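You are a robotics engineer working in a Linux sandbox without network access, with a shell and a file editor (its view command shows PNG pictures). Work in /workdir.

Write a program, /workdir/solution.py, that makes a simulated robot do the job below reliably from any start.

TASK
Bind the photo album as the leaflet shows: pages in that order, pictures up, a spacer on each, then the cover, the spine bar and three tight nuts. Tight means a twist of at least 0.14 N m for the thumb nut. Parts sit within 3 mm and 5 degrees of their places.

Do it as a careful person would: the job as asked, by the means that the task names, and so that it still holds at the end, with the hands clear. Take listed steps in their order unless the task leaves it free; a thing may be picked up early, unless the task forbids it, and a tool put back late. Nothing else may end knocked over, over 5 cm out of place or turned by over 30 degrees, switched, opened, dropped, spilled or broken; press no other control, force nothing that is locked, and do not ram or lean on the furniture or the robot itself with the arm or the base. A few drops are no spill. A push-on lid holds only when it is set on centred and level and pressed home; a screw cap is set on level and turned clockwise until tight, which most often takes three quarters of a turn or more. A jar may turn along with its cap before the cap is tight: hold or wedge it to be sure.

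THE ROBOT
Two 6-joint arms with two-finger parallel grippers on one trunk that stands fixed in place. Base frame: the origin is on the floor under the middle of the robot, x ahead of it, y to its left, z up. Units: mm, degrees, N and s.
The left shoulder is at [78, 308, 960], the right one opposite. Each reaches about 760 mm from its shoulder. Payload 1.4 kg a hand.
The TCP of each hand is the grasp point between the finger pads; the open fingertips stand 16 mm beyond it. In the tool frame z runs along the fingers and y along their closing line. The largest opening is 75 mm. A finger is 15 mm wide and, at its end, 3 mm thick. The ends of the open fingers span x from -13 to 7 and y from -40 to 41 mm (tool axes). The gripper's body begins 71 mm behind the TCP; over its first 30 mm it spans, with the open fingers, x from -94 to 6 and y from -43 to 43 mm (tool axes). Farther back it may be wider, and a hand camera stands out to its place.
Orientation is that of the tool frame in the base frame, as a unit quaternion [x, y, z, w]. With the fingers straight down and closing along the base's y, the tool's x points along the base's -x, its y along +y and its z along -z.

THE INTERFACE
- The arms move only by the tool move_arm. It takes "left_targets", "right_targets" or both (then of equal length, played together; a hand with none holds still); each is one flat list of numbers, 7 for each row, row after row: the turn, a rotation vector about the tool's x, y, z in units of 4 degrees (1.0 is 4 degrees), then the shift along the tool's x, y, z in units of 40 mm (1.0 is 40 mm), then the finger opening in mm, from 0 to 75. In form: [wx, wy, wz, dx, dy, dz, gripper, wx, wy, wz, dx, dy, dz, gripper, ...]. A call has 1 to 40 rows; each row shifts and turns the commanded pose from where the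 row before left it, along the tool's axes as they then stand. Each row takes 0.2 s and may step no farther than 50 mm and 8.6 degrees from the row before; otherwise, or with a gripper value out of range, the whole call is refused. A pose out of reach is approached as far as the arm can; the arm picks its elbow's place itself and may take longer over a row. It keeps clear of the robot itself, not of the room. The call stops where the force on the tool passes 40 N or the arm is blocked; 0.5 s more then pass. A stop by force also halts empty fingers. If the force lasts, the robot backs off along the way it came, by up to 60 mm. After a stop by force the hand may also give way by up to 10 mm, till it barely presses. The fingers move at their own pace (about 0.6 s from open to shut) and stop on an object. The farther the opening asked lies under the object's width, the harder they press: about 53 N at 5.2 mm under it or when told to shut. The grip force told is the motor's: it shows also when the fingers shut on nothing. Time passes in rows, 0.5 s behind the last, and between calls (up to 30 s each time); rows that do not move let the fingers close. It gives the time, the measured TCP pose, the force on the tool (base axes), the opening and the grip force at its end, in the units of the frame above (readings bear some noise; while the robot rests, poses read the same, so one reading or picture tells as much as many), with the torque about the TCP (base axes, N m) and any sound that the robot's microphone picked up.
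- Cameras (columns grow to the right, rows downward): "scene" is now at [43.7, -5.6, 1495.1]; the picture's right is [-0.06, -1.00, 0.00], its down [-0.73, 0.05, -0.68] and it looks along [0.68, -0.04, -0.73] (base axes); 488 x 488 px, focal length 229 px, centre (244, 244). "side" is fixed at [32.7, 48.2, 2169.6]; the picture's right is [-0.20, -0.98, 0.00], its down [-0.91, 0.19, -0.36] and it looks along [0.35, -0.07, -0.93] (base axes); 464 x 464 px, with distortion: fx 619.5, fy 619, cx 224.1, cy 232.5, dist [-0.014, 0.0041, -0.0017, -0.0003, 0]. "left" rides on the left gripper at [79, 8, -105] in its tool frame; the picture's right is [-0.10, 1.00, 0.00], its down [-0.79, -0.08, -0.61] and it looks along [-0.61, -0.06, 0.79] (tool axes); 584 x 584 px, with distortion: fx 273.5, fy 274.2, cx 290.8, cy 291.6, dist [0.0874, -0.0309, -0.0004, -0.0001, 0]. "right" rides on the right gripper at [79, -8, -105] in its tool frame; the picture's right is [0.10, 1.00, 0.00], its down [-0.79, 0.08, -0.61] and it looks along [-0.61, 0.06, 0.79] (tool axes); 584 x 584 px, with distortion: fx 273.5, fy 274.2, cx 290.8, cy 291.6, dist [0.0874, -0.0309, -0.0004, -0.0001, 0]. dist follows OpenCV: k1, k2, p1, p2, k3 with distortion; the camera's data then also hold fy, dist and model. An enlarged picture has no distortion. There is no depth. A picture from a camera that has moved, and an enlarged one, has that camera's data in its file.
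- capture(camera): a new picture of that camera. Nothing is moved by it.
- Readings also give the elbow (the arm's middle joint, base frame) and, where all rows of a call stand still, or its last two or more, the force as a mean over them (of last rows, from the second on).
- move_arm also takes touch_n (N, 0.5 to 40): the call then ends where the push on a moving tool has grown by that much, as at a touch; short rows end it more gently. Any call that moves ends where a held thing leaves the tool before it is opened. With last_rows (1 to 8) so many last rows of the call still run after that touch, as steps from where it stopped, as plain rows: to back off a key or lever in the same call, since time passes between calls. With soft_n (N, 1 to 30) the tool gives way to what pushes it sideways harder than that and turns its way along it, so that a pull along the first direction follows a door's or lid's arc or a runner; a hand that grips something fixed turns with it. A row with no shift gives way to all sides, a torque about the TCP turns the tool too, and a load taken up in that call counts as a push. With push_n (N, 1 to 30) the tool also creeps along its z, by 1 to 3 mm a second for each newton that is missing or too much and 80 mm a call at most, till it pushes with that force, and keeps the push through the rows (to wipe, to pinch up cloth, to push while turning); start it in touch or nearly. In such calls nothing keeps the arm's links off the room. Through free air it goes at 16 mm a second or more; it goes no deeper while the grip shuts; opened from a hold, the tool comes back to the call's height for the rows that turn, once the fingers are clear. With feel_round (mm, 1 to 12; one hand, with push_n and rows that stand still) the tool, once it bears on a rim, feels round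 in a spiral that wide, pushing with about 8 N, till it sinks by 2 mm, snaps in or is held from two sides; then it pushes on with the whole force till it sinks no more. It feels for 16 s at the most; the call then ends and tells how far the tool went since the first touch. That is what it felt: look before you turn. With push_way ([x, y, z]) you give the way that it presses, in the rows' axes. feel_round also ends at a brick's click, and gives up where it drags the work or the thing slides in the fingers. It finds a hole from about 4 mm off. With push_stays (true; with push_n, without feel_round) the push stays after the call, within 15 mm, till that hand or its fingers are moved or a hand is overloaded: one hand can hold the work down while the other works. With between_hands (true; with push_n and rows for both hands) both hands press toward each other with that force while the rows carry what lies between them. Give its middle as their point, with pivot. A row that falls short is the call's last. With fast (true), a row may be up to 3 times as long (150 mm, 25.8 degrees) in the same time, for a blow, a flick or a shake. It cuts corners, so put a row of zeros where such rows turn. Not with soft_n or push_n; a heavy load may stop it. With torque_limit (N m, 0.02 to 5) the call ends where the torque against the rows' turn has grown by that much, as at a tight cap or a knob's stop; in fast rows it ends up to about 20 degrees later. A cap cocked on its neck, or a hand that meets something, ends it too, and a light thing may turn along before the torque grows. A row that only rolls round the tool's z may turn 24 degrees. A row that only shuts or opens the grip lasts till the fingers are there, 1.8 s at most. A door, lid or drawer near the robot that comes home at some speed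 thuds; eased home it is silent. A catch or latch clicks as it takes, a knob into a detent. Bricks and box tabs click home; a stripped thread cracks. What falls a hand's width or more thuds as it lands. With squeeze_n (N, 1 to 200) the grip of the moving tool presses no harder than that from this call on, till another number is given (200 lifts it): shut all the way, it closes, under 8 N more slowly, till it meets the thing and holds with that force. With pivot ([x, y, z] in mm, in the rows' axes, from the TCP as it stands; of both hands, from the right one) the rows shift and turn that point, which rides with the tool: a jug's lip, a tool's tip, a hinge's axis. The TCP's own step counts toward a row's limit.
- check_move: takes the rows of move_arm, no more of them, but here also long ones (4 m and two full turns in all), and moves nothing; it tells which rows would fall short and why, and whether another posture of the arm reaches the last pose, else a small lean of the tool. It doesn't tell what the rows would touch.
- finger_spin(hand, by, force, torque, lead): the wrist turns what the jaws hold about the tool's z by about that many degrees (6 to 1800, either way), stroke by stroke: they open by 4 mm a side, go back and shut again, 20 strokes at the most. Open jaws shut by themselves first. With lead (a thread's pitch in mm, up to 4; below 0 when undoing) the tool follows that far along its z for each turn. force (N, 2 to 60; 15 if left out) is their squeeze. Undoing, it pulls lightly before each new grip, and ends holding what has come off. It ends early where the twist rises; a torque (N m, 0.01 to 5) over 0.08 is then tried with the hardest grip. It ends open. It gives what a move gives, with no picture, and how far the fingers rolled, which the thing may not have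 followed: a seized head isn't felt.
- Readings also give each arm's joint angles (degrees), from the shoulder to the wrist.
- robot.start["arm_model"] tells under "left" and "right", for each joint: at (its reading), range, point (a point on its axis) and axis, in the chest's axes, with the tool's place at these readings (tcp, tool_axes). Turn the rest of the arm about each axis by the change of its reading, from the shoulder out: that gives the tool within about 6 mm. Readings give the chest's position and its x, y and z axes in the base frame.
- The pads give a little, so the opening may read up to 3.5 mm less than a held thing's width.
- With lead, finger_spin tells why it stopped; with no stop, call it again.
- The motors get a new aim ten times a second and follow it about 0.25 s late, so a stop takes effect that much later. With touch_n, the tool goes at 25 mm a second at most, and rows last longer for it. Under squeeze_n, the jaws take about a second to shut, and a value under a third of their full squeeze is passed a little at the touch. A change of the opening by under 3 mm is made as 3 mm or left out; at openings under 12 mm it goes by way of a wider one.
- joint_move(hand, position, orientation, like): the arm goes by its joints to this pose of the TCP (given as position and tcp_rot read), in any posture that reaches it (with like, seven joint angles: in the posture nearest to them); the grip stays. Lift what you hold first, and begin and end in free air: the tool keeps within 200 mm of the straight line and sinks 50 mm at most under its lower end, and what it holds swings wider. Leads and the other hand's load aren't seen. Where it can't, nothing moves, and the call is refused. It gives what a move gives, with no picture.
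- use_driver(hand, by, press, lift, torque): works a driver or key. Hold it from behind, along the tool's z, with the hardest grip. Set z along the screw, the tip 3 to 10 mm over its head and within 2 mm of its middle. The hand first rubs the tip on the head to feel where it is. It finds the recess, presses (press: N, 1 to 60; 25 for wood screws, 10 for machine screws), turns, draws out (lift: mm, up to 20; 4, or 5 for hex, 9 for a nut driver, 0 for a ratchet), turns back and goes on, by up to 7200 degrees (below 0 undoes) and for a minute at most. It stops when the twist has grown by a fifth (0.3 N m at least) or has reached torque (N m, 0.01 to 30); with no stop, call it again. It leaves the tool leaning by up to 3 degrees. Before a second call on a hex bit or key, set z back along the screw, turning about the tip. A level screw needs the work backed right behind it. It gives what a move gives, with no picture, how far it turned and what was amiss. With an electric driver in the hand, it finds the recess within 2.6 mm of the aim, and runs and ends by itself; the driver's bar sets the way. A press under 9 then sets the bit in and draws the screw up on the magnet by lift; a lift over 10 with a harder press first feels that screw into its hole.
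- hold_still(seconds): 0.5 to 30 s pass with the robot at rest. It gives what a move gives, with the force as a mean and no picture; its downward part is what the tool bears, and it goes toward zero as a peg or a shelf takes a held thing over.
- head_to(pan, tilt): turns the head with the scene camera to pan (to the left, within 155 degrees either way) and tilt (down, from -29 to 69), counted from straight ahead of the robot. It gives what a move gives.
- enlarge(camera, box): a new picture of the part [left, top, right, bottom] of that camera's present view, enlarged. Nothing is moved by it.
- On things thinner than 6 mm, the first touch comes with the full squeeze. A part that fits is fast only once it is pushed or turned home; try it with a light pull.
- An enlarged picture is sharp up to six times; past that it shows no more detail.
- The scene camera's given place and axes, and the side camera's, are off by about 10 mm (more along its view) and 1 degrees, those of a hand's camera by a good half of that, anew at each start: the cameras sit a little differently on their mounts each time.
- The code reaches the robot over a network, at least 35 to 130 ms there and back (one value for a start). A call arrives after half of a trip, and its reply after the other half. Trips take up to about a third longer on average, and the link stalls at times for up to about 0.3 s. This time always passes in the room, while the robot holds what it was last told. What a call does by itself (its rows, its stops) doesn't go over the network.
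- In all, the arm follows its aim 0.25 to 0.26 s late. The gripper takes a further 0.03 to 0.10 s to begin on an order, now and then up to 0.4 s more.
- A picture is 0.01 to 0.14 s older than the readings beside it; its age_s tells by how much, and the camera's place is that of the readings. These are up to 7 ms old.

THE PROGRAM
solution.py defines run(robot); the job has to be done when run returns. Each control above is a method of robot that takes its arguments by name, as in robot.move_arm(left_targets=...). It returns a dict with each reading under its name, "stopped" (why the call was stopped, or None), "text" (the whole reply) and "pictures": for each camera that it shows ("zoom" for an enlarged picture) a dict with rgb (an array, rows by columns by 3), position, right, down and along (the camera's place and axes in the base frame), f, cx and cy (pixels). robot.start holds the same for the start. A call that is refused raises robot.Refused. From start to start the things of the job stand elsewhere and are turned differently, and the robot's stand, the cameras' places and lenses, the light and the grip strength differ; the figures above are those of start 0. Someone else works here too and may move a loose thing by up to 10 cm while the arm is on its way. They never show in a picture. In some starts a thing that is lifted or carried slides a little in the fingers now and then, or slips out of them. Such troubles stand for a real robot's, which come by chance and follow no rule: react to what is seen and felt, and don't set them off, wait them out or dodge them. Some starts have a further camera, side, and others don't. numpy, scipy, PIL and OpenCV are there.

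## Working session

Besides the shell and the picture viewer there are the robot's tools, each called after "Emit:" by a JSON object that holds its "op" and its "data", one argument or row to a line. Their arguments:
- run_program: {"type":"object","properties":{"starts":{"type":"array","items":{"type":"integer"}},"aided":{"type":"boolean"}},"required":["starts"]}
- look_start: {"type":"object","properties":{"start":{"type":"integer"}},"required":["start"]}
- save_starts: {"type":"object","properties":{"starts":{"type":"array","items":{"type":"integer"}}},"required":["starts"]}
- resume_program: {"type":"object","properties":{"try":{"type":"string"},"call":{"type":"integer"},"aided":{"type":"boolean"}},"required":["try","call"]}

Start 0 reads:
clock: 0.0
left_position: [287.2, 426.3, 985.9]
left_tcp_rot: [-0.001, 1.0, 0.007, 0.002]
left_contact_force: [0.1, 0.5, -0.5]
left_torque: [0.07, 0.02, -0.01]
left_opening: 74.9
left_grip_force: 0.0
left_joint angles: [-24.6, 5.4, 0.0, 97.5, 76.6, 90.6, -24.5]
left_elbow: [101.0, 319.0, 1223.1]
right_position: [233.1, -497.7, 987.7]
right_tcp_rot: [0.002, 1.0, -0.006, 0.0]
right_contact_force: [0.6, -0.9, 0.4]
right_torque: [-0.03, -0.01, -0.02]
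right_opening: 74.9
right_grip_force: 0.0
right_joint angles: [-42.0, 4.3, 0.0, 98.4, 76.9, 90.5, -41.9]
right_elbow: [89.0, -325.7, 1222.9]
chest position: [0.1, 0.0, 959.9]
chest axes: [[1.0, 0.0, 0.0], [0.0, 1.0, 0.0], [0.0, 0.0, 1.0]]
head pan, tilt: [-3.6, 47.1]
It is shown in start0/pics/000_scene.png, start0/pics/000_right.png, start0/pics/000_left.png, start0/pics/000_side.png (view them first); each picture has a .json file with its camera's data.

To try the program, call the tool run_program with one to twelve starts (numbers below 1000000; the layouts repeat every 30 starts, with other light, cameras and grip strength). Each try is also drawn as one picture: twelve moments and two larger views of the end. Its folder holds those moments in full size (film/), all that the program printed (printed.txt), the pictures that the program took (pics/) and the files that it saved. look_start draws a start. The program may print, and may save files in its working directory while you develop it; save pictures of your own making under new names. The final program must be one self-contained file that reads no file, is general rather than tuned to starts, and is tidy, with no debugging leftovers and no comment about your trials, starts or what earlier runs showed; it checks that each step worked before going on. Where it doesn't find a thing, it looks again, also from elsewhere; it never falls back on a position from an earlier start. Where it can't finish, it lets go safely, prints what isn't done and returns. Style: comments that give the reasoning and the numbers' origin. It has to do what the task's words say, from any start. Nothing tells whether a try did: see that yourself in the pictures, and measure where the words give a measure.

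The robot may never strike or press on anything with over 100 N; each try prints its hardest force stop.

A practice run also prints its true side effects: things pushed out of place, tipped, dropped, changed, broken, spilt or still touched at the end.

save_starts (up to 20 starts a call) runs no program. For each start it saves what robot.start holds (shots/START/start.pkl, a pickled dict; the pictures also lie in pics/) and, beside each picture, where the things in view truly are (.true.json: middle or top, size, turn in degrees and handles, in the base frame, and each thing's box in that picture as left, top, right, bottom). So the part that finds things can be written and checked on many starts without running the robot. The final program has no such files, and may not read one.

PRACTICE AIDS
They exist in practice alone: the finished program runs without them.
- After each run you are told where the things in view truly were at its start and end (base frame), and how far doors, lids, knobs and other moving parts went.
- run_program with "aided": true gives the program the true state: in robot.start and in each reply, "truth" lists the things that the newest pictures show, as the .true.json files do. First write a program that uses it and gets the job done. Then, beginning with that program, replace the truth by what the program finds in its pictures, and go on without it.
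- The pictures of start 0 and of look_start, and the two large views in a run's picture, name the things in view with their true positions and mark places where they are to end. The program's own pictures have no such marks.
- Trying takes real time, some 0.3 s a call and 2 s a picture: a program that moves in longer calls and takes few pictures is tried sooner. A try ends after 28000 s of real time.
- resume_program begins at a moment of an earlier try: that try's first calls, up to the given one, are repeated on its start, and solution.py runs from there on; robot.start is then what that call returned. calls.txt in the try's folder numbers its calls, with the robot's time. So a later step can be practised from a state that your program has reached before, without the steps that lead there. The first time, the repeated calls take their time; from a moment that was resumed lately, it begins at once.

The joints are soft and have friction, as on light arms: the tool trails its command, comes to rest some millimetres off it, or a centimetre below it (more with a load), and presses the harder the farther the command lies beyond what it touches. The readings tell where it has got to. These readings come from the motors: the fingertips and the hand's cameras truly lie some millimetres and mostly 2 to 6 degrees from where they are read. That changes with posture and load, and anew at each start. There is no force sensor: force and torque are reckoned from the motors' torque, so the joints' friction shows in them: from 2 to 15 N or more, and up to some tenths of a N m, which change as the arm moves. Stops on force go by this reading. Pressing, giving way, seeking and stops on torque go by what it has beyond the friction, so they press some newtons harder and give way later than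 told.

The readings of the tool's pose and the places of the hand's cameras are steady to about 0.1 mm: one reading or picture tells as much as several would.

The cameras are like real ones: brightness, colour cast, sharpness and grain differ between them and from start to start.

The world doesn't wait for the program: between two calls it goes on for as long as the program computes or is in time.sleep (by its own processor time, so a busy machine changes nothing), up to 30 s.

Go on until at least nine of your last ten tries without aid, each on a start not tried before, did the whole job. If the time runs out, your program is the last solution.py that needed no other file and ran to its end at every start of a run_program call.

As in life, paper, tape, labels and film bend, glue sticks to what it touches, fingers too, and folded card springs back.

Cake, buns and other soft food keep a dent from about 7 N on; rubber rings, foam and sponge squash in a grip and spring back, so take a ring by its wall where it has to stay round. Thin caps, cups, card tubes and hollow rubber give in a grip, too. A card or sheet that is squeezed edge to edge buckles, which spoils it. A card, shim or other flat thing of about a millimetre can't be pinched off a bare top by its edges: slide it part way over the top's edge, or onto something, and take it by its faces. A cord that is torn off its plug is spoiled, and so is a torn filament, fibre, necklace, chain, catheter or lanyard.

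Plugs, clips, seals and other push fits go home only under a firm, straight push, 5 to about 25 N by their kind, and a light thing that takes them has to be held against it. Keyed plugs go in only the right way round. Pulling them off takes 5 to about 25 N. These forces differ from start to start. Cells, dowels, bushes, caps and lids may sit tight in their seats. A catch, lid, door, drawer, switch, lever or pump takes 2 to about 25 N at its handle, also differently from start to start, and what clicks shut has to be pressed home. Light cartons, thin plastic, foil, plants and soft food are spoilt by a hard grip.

```bash
cd /workdir; ls -laR . | head -60; for f in start0/pics/*.json; do echo $f; cat $f; echo; done; nproc; free -g; python3 -V
```

```text
.:
total 16
drwxr-xr-x  4 agent agent 4096 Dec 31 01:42 .
drwxr-xr-x 22 root  root  4096 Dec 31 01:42 ..
drwxr-xr-x  2 agent agent 4096 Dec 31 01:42 pics
drwxr-xr-x  3 agent agent 4096 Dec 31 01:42 start0

./pics:
total 8
drwxr-xr-x 2 agent agent 4096 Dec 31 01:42 .
drwxr-xr-x 4 agent agent 4096 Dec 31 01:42 ..

./start0:
total 12
drwxr-xr-x 3 agent agent 4096 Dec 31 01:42 .
drwxr-xr-x 4 agent agent 4096 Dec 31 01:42 ..
drwxr-xr-x 2 agent agent 4096 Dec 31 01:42 pics

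./start0/pics:
total 1336
drwxr-xr-x 2 agent agent   4096 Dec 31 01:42 .
drwxr-xr-x 3 agent agent   4096 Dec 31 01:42 ..
-rw-r--r-- 1 agent agent    275 Jan  1  1970 000_left.json
-rw-r--r-- 1 agent agent 372214 Jan  1  1970 000_left.png
-rw-r--r-- 1 agent agent    277 Jan  1  1970 000_right.json
-rw-r--r-- 1 agent agent 396803 Jan  1  1970 000_right.png
-rw-r--r-- 1 agent agent    195 Jan  1  1970 000_scene.json
-rw-r--r-- 1 agent agent 283202 Jan  1  1970 000_scene.png
-rw-r--r-- 1 agent agent    272 Jan  1  1970 000_side.json
-rw-r--r-- 1 agent agent 285524 Jan  1  1970 000_side.png
start0/pics/000_left.json
{"position": [207.4, 433.2, 1090.8], "right": [0.0957, 0.9953, 0.014], "down": [0.7845, -0.0841, 0.6143], "along": [0.6127, -0.0478, -0.7889], "f": 273.5, "cx": 290.8, "cy": 291.6, "fy": 274.2, "dist": [0.0874, -0.0309, -0.0004, -0.0001, 0], "model": "radial", "age_s": 0.03}
start0/pics/000_right.json
{"position": [154.7, -503.6, 1092.6], "right": [-0.0949, 0.9954, -0.0123], "down": [0.7872, 0.0826, 0.6112], "along": [0.6094, 0.0483, -0.7914], "f": 273.5, "cx": 290.8, "cy": 291.6, "fy": 274.2, "dist": [0.0874, -0.0309, -0.0004, -0.0001, 0], "model": "radial", "age_s": 0.03}
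start0/pics/000_scene.json
{"position": [43.7, -5.6, 1495.1], "right": [-0.0621, -0.9981, 0.0], "down": [-0.7311, 0.0455, -0.6807], "along": [0.6794, -0.0423, -0.7325], "f": 229.2, "cx": 244.0, "cy": 244.0, "age_s": 0.046}
start0/pics/000_side.json
{"position": [32.7, 48.2, 2169.6], "right": [-0.2045, -0.9789, 0.0], "down": [-0.914, 0.1909, -0.358], "along": [0.3505, -0.0732, -0.9337], "f": 619.5, "cx": 224.1, "cy": 232.5, "fy": 619.0, "dist": [-0.014, 0.0041, -0.0017, -0.0003, 0], "model": "radial", "age_s": 0.079}
2
               total        used        free      shared  buff/cache   available
Mem:               3           0           3           0           0           3
Swap:              0           0           0
Python 3.13.15
```

View /workdir/start0/pics/000_scene.png

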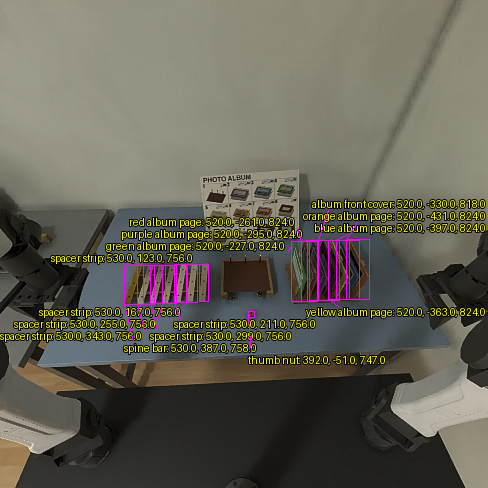

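View /workdir/start0/pics/000_side.png

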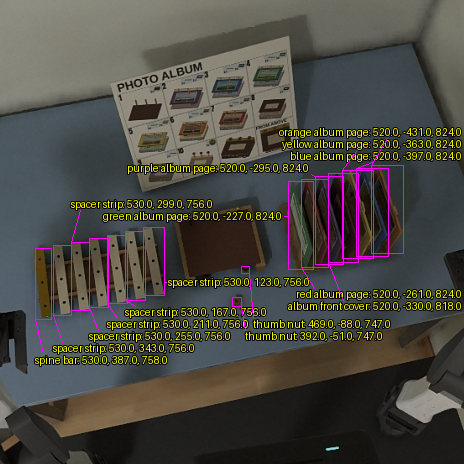

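View /workdir/start0/pics/000_left.png

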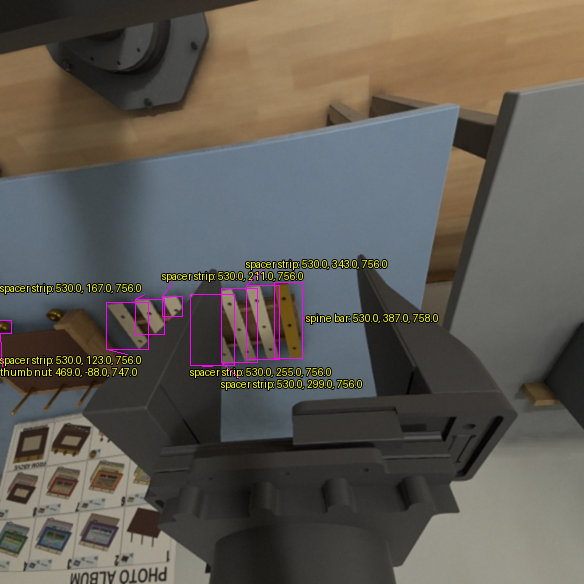

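View /workdir/start0/pics/000_right.png

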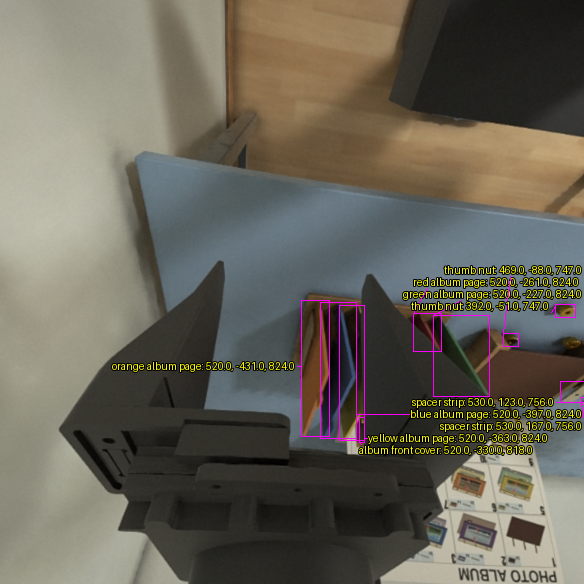

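Emit:
{"op": "save_starts", "data": {
  "starts": [0,1,2,3,4,5,6,7,8,9,10,11,12,13,14,15,16,17,18,19]
}}

```text
shots/0: start.pkl, pics/000_scene.true.json, pics/000_right.true.json, pics/000_left.true.json, pics/000_side.true.json
shots/1: start.pkl, pics/000_scene.true.json, pics/000_right.true.json, pics/000_left.true.json, pics/000_side.true.json
shots/2: start.pkl, pics/000_scene.true.json, pics/000_right.true.json, pics/000_left.true.json, pics/000_side.true.json
shots/3: start.pkl, pics/000_scene.true.json, pics/000_right.true.json, pics/000_left.true.json, pics/000_side.true.json
shots/4: start.pkl, pics/000_scene.true.json, pics/000_right.true.json, pics/000_left.true.json, pics/000_side.true.json
shots/5: start.pkl, pics/000_scene.true.json, pics/000_right.true.json, pics/000_left.true.json, pics/000_side.true.json
shots/6: start.pkl, pics/000_scene.true.json, pics/000_right.true.json, pics/000_left.true.json, pics/000_side.true.json
shots/7: start.pkl, pics/000_scene.true.json, pics/000_right.true.json, pics/000_left.true.json, pics/000_side.true.json
shots/8: start.pkl, pics/000_scene.true.json, pics/000_right.true.json, pics/000_left.true.json, pics/000_side.true.json
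shots/9: start.pkl, pics/000_scene.true.json, pics/000_right.true.json, pics/000_left.true.json, pics/000_side.true.json
shots/10: start.pkl, pics/000_scene.true.json, pics/000_right.true.json, pics/000_left.true.json, pics/000_side.true.json
shots/11: start.pkl, pics/000_scene.true.json, pics/000_right.true.json, pics/000_left.true.json, pics/000_side.true.json
shots/12: start.pkl, pics/000_scene.true.json, pics/000_right.true.json, pics/000_left.true.json, pics/000_side.true.json
shots/13: start.pkl, pics/000_scene.true.json, pics/000_right.true.json, pics/000_left.true.json, pics/000_side.true.json
shots/14: start.pkl, pics/000_scene.true.json, pics/000_right.true.json, pics/000_left.true.json, pics/000_side.true.json
shots/15: start.pkl, pics/000_scene.true.json, pics/000_right.true.json, pics/000_left.true.json, pics/000_side.true.json
shots/16: start.pkl, pics/000_scene.true.json, pics/000_right.true.json, pics/000_left.true.json, pics/000_side.true.json
shots/17: start.pkl, pics/000_scene.true.json, pics/000_right.true.json, pics/000_left.true.json, pics/000_side.true.json
shots/18: start.pkl, pics/000_scene.true.json, pics/000_right.true.json, pics/000_left.true.json, pics/000_side.true.json
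shots/19: start.pkl, pics/000_scene.true.json, pics/000_right.true.json, pics/000_left.true.json, pics/000_side.true.json
```

```bash
cd /workdir; ls -R shots | head -40; cat shots/0/pics/*scene.true.json
```

```text
shots:
0
1
10
11
12
13
14
15
16
17
18
19
2
3
4
5
6
7
8
9

shots/0:
pics
start.pkl

shots/0/pics:
000_left.json
000_left.png
000_left.true.json
000_right.json
000_right.png
000_right.true.json
000_scene.json
000_scene.png
000_scene.true.json
000_side.json
000_side.png
000_side.true.json

{"time_s": 0.0, "things": [{"name": "purple album page", "centre": [520.0, -295.0, 824.0], "size": [153.0, 170.0, 5.0], "yaw": 90.0, "tilt": 91, "foot_top_z": [748.0, 901.0], "box": [309, 240, 328, 300]}, {"name": "spacer strip", "centre": [530.0, 123.0, 756.0], "size": [22.0, 170.0, 3.0], "yaw": -90.0, "tilt": 0, "foot_top_z": [755.0, 758.0], "box": [199, 264, 208, 301]}, {"name": "blue album page", "centre": [520.0, -397.0, 824.0], "size": [153.0, 170.0, 5.0], "yaw": 90.0, "tilt": 91, "foot_top_z": [748.0, 901.0], "box": [336, 240, 359, 299]}, {"name": "spacer strip", "centre": [530.0, 167.0, 756.0], "size": [22.0, 170.0, 3.0], "yaw": -90.0, "tilt": 0, "foot_top_z": [755.0, 758.0], "box": [187, 264, 197, 302]}, {"name": "green album page", "centre": [520.0, -227.0, 824.0], "size": [153.0, 170.0, 5.0], "yaw": 90.0, "tilt": 91, "foot_top_z": [748.0, 901.0], "box": [291, 241, 307, 301]}, {"name": "spacer strip", "centre": [530.0, 211.0, 756.0], "size": [22.0, 170.0, 3.0], "yaw": -90.0, "tilt": 0, "foot_top_z": [755.0, 758.0], "box": [174, 264, 186, 302]}, {"name": "yellow album page", "centre": [520.0, -363.0, 824.0], "size": [153.0, 170.0, 5.0], "yaw": 90.0, "tilt": 91, "foot_top_z": [748.0, 901.0], "box": [328, 240, 349, 299]}, {"name": "spacer strip", "centre": [530.0, 255.0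, 756.0], "size": [22.0, 170.0, 3.0], "yaw": -90.0, "tilt": 0, "foot_top_z": [755.0, 758.0], "box": [162, 265, 176, 303]}, {"name": "orange album page", "centre": [520.0, -431.0, 824.0], "size": [153.0, 170.0, 5.0], "yaw": 90.0, "tilt": 91, "foot_top_z": [748.0, 901.0], "box": [346, 239, 369, 299]}, {"name": "spacer strip", "centre": [530.0, 299.0, 756.0], "size": [22.0, 170.0, 3.0], "yaw": -90.0, "tilt": 0, "foot_top_z": [755.0, 758.0], "box": [150, 265, 165, 303]}, {"name": "red album page", "centre": [520.0, -261.0, 824.0], "size": [153.0, 170.0, 5.0], "yaw": 90.0, "tilt": 91, "foot_top_z": [748.0, 901.0], "box": [301, 241, 317, 301]}, {"name": "spacer strip", "centre": [530.0, 343.0, 756.0], "size": [22.0, 170.0, 3.0], "yaw": -90.0, "tilt": 0, "foot_top_z": [755.0, 758.0], "box": [137, 265, 154, 304]}, {"name": "album front cover", "centre": [520.0, -330.0, 818.0], "size": [140.0, 170.0, 5.0], "yaw": 90.0, "tilt": 90, "foot_top_z": [748.0, 888.0], "box": [318, 240, 339, 300]}, {"name": "spine bar", "centre": [530.0, 387.0, 758.0], "size": [22.0, 170.0, 6.0], "yaw": -90.0, "tilt": 0, "foot_top_z": [755.0, 761.0], "box": [124, 265, 143, 304]}, {"name": "thumb nut", "centre": [469.0, -88.0, 747.0], "size": [20.0, 20.0, 14.0], "yaw": -44.0, "tilt": 0, "foot_top_z": [740.0, 754.0]}, {"name": "thumb nut", "centre": [392.0, -51.0, 747.0], "size": [20.0, 20.0, 14.0], "yaw": -168.0, "tilt": 0, "foot_top_z": [740.0, 754.0], "box": [248, 311, 254, 317]}]}
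```

Emit:
{"op": "save_starts", "data": {
  "starts": [20,21,22,23,24,25,26,27,28,29,30,31,32,33,34,35,36,37,38,39]
}}

```text
shots/20: start.pkl, pics/000_scene.true.json, pics/000_right.true.json, pics/000_left.true.json, pics/000_side.true.json
shots/21: start.pkl, pics/000_scene.true.json, pics/000_right.true.json, pics/000_left.true.json, pics/000_side.true.json
shots/22: start.pkl, pics/000_scene.true.json, pics/000_right.true.json, pics/000_left.true.json, pics/000_side.true.json
shots/23: start.pkl, pics/000_scene.true.json, pics/000_right.true.json, pics/000_left.true.json, pics/000_side.true.json
shots/24: start.pkl, pics/000_scene.true.json, pics/000_right.true.json, pics/000_left.true.json, pics/000_side.true.json
shots/25: start.pkl, pics/000_scene.true.json, pics/000_right.true.json, pics/000_left.true.json, pics/000_side.true.json
shots/26: start.pkl, pics/000_scene.true.json, pics/000_right.true.json, pics/000_left.true.json, pics/000_side.true.json
shots/27: start.pkl, pics/000_scene.true.json, pics/000_right.true.json, pics/000_left.true.json, pics/000_side.true.json
shots/28: start.pkl, pics/000_scene.true.json, pics/000_right.true.json, pics/000_left.true.json, pics/000_side.true.json
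shots/29: start.pkl, pics/000_scene.true.json, pics/000_right.true.json, pics/000_left.true.json, pics/000_side.true.json
shots/30: start.pkl, pics/000_scene.true.json, pics/000_right.true.json, pics/000_left.true.json, pics/000_side.true.json
shots/31: start.pkl, pics/000_scene.true.json, pics/000_right.true.json, pics/000_left.true.json, pics/000_side.true.json
shots/32: start.pkl, pics/000_scene.true.json, pics/000_right.true.json, pics/000_left.true.json, pics/000_side.true.json
shots/33: start.pkl, pics/000_scene.true.json, pics/000_right.true.json, pics/000_left.true.json, pics/000_side.true.json
shots/34: start.pkl, pics/000_scene.true.json, pics/000_right.true.json, pics/000_left.true.json, pics/000_side.true.json
shots/35: start.pkl, pics/000_scene.true.json, pics/000_right.true.json, pics/000_left.true.json, pics/000_side.true.json
shots/36: start.pkl, pics/000_scene.true.json, pics/000_right.true.json, pics/000_left.true.json, pics/000_side.true.json
shots/37: start.pkl, pics/000_scene.true.json, pics/000_right.true.json, pics/000_left.true.json, pics/000_side.true.json
shots/38: start.pkl, pics/000_scene.true.json, pics/000_right.true.json, pics/000_left.true.json, pics/000_side.true.json
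shots/39: start.pkl, pics/000_scene.true.json, pics/000_right.true.json, pics/000_left.true.json, pics/000_side.true.json
```

```bash
cd /workdir; cat > t.py <<'E'
import pickle,json,numpy as np
s=pickle.load(open('shots/0/start.pkl','rb'))
for k,v in s.items():
    if k=='pictures':
        for c,p in v.items(): print(c,{a:(b.shape if a=='rgb' else b) for a,b in p.items()})
    else: print(k,':',v)
E
python3 t.py; python3 -c "import cv2,scipy,numpy;print(cv2.__version__,scipy.__version__,numpy.__version__)"; pip list 2>/dev/null
```

```text
stopped : None
text : clock: 0.0
left_position: [287.2, 426.3, 985.9]
left_tcp_rot: [-0.001, 1.0, 0.007, 0.002]
left_contact_force: [0.1, 0.5, -0.5]
left_torque: [0.07, 0.02, -0.01]
left_opening: 74.9
left_grip_force: 0.0
left_joint angles: [-24.6, 5.4, 0.0, 97.5, 76.6, 90.6, -24.5]
left_elbow: [101.0, 319.0, 1223.1]
right_position: [233.1, -497.7, 987.7]
right_tcp_rot: [0.002, 1.0, -0.006, 0.0]
right_contact_force: [0.6, -0.9, 0.4]
right_torque: [-0.03, -0.01, -0.02]
right_opening: 74.9
right_grip_force: 0.0
right_joint angles: [-42.0, 4.3, 0.0, 98.4, 76.9, 90.5, -41.9]
right_elbow: [89.0, -325.7, 1222.9]
chest position: [0.1, 0.0, 959.9]
chest axes: [[1.0, 0.0, 0.0], [0.0, 1.0, 0.0], [0.0, 0.0, 1.0]]
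head pan, tilt: [-3.6, 47.1]
clock : 0.0
left_position : [287.2, 426.3, 985.9]
left_tcp_rot : [-0.001, 1.0, 0.007, 0.002]
left_contact_force : [0.1, 0.5, -0.5]
left_torque : [0.07, 0.02, -0.01]
left_opening : 74.9
left_grip_force : 0.0
left_joint angles : [-24.6, 5.4, 0.0, 97.5, 76.6, 90.6, -24.5]
left_elbow : [101.0, 319.0, 1223.1]
right_position : [233.1, -497.7, 987.7]
right_tcp_rot : [0.002, 1.0, -0.006, 0.0]
right_contact_force : [0.6, -0.9, 0.4]
right_torque : [-0.03, -0.01, -0.02]
right_opening : 74.9
right_grip_force : 0.0
right_joint angles : [-42.0, 4.3, 0.0, 98.4, 76.9, 90.5, -41.9]
right_elbow : [89.0, -325.7, 1222.9]
chest position : [0.1, 0.0, 959.9]
chest axes : [[1.0, 0.0, 0.0], [0.0, 1.0, 0.0], [0.0, 0.0, 1.0]]
head pan, tilt : [-3.6, 47.1]
scene {'position': array([  43.7,   -5.6, 1495.1]), 'right': array([-0.0621, -0.9981,  0.    ]), 'down': array([-0.7311,  0.0455, -0.6807]), 'along': array([ 0.6794, -0.0423, -0.7325]), 'f': 229.2, 'cx': 244.0, 'cy': 244.0, 'age_s': 0.046, 'rgb': (488, 488, 3)}
right {'position': array([ 154.7, -503.6, 1092.6]), 'right': array([-0.0949,  0.9954, -0.0123]), 'down': array([0.7872, 0.0826, 0.6112]), 'along': array([ 0.6094,  0.0483, -0.7914]), 'f': 273.5, 'cx': 290.8, 'cy': 291.6, 'fy': 274.2, 'dist': array([ 0.0874, -0.0309, -0.0004, -0.0001,  0.    ]), 'model': 'radial', 'age_s': 0.03, 'rgb': (584, 584, 3)}
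left {'position': array([ 207.4,  433.2, 1090.8]), 'right': array([0.0957, 0.9953, 0.014 ]), 'down': array([ 0.7845, -0.0841,  0.6143]), 'along': array([ 0.6127, -0.0478, -0.7889]), 'f': 273.5, 'cx': 290.8, 'cy': 291.6, 'fy': 274.2, 'dist': array([ 0.0874, -0.0309, -0.0004, -0.0001,  0.    ]), 'model': 'radial', 'age_s': 0.03, 'rgb': (584, 584, 3)}
side {'position': array([  32.7,   48.2, 2169.6]), 'right': array([-0.2045, -0.9789,  0.    ]), 'down': array([-0.914 ,  0.1909, -0.358 ]), 'along': array([ 0.3505, -0.0732, -0.9337]), 'f': 619.5, 'cx': 224.1, 'cy': 232.5, 'fy': 619.0, 'dist': array([-0.014 ,  0.0041, -0.0017, -0.0003,  0.    ]), 'model': 'radial', 'age_s': 0.079, 'rgb': (464, 464, 3)}
arm_model : {'left': {'at': [-24.64, 5.43, 0.0, 97.5, 76.55, 90.64, -24.53], 'range': [[-148.0, 173.0], [-88.0, 118.0], [0.0, 0.0], [2.0, 175.0], [-88.0, 88.0], [2.0, 178.0], [-118.0, 118.0]], 'point': [[60.0, 300.0, -40.9], [78.2, 308.3, 0.0], [78.2, 308.3, 0.0], [100.9, 318.7, 262.8], [330.2, 423.9, 266.5], [366.7, 440.7, 192.8], [330.9, 424.7, 157.2]], 'axis': [[0.0, 0.0, -1.0], [-0.4169, 0.909, 0.0], [0.0, 0.0, 0.0], [-0.4169, 0.909, 0.0], [-0.4169, 0.909, 0.0], [0.9089, 0.4169, 0.009], [-0.0035, -0.014, 0.9999]], 'slides': [False, False, False, False, False, False, False], 'tcp': [287.3, 426.4, 26.0], 'tool_axes': [[-1.0, -0.0019, -0.0035], [-0.002, 0.9999, 0.0139], [0.0035, 0.014, -0.9999]]}, 'right': {'at': [-42.03, 4.25, 0.0, 98.44, 76.86, 90.53, -41.88], 'range': [[-148.0, 173.0], [-88.0, 118.0], [0.0, 0.0], [2.0, 175.0], [-88.0, 88.0], [2.0, 178.0], [-118.0, 118.0]], 'point': [[60.0, -300.0, -40.9], [74.9, -313.4, 0.0], [74.9, -313.4, 0.0], [89.4, -326.5, 263.3], [276.7, -495.3, 268.0], [306.5, -522.2, 194.3], [277.1, -496.2, 158.7]], 'axis': [[0.0, 0.0, 1.0], [0.6696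, 0.7427, 0.0], [0.0, 0.0, 0.0], [0.6696, 0.7427, 0.0], [0.6696, 0.7427, 0.0], [-0.7427, 0.6696, -0.0077], [-0.0004, -0.012, -0.9999]], 'slides': [False, False, False, False, False, False, False], 'tcp': [233.1, -497.6, 27.7], 'tool_axes': [[-1.0, 0.0028, 0.0004], [0.0027, 0.9999, -0.012], [-0.0004, -0.012, -0.9999]]}}
4.12.0 1.16.1 2.3.5
```

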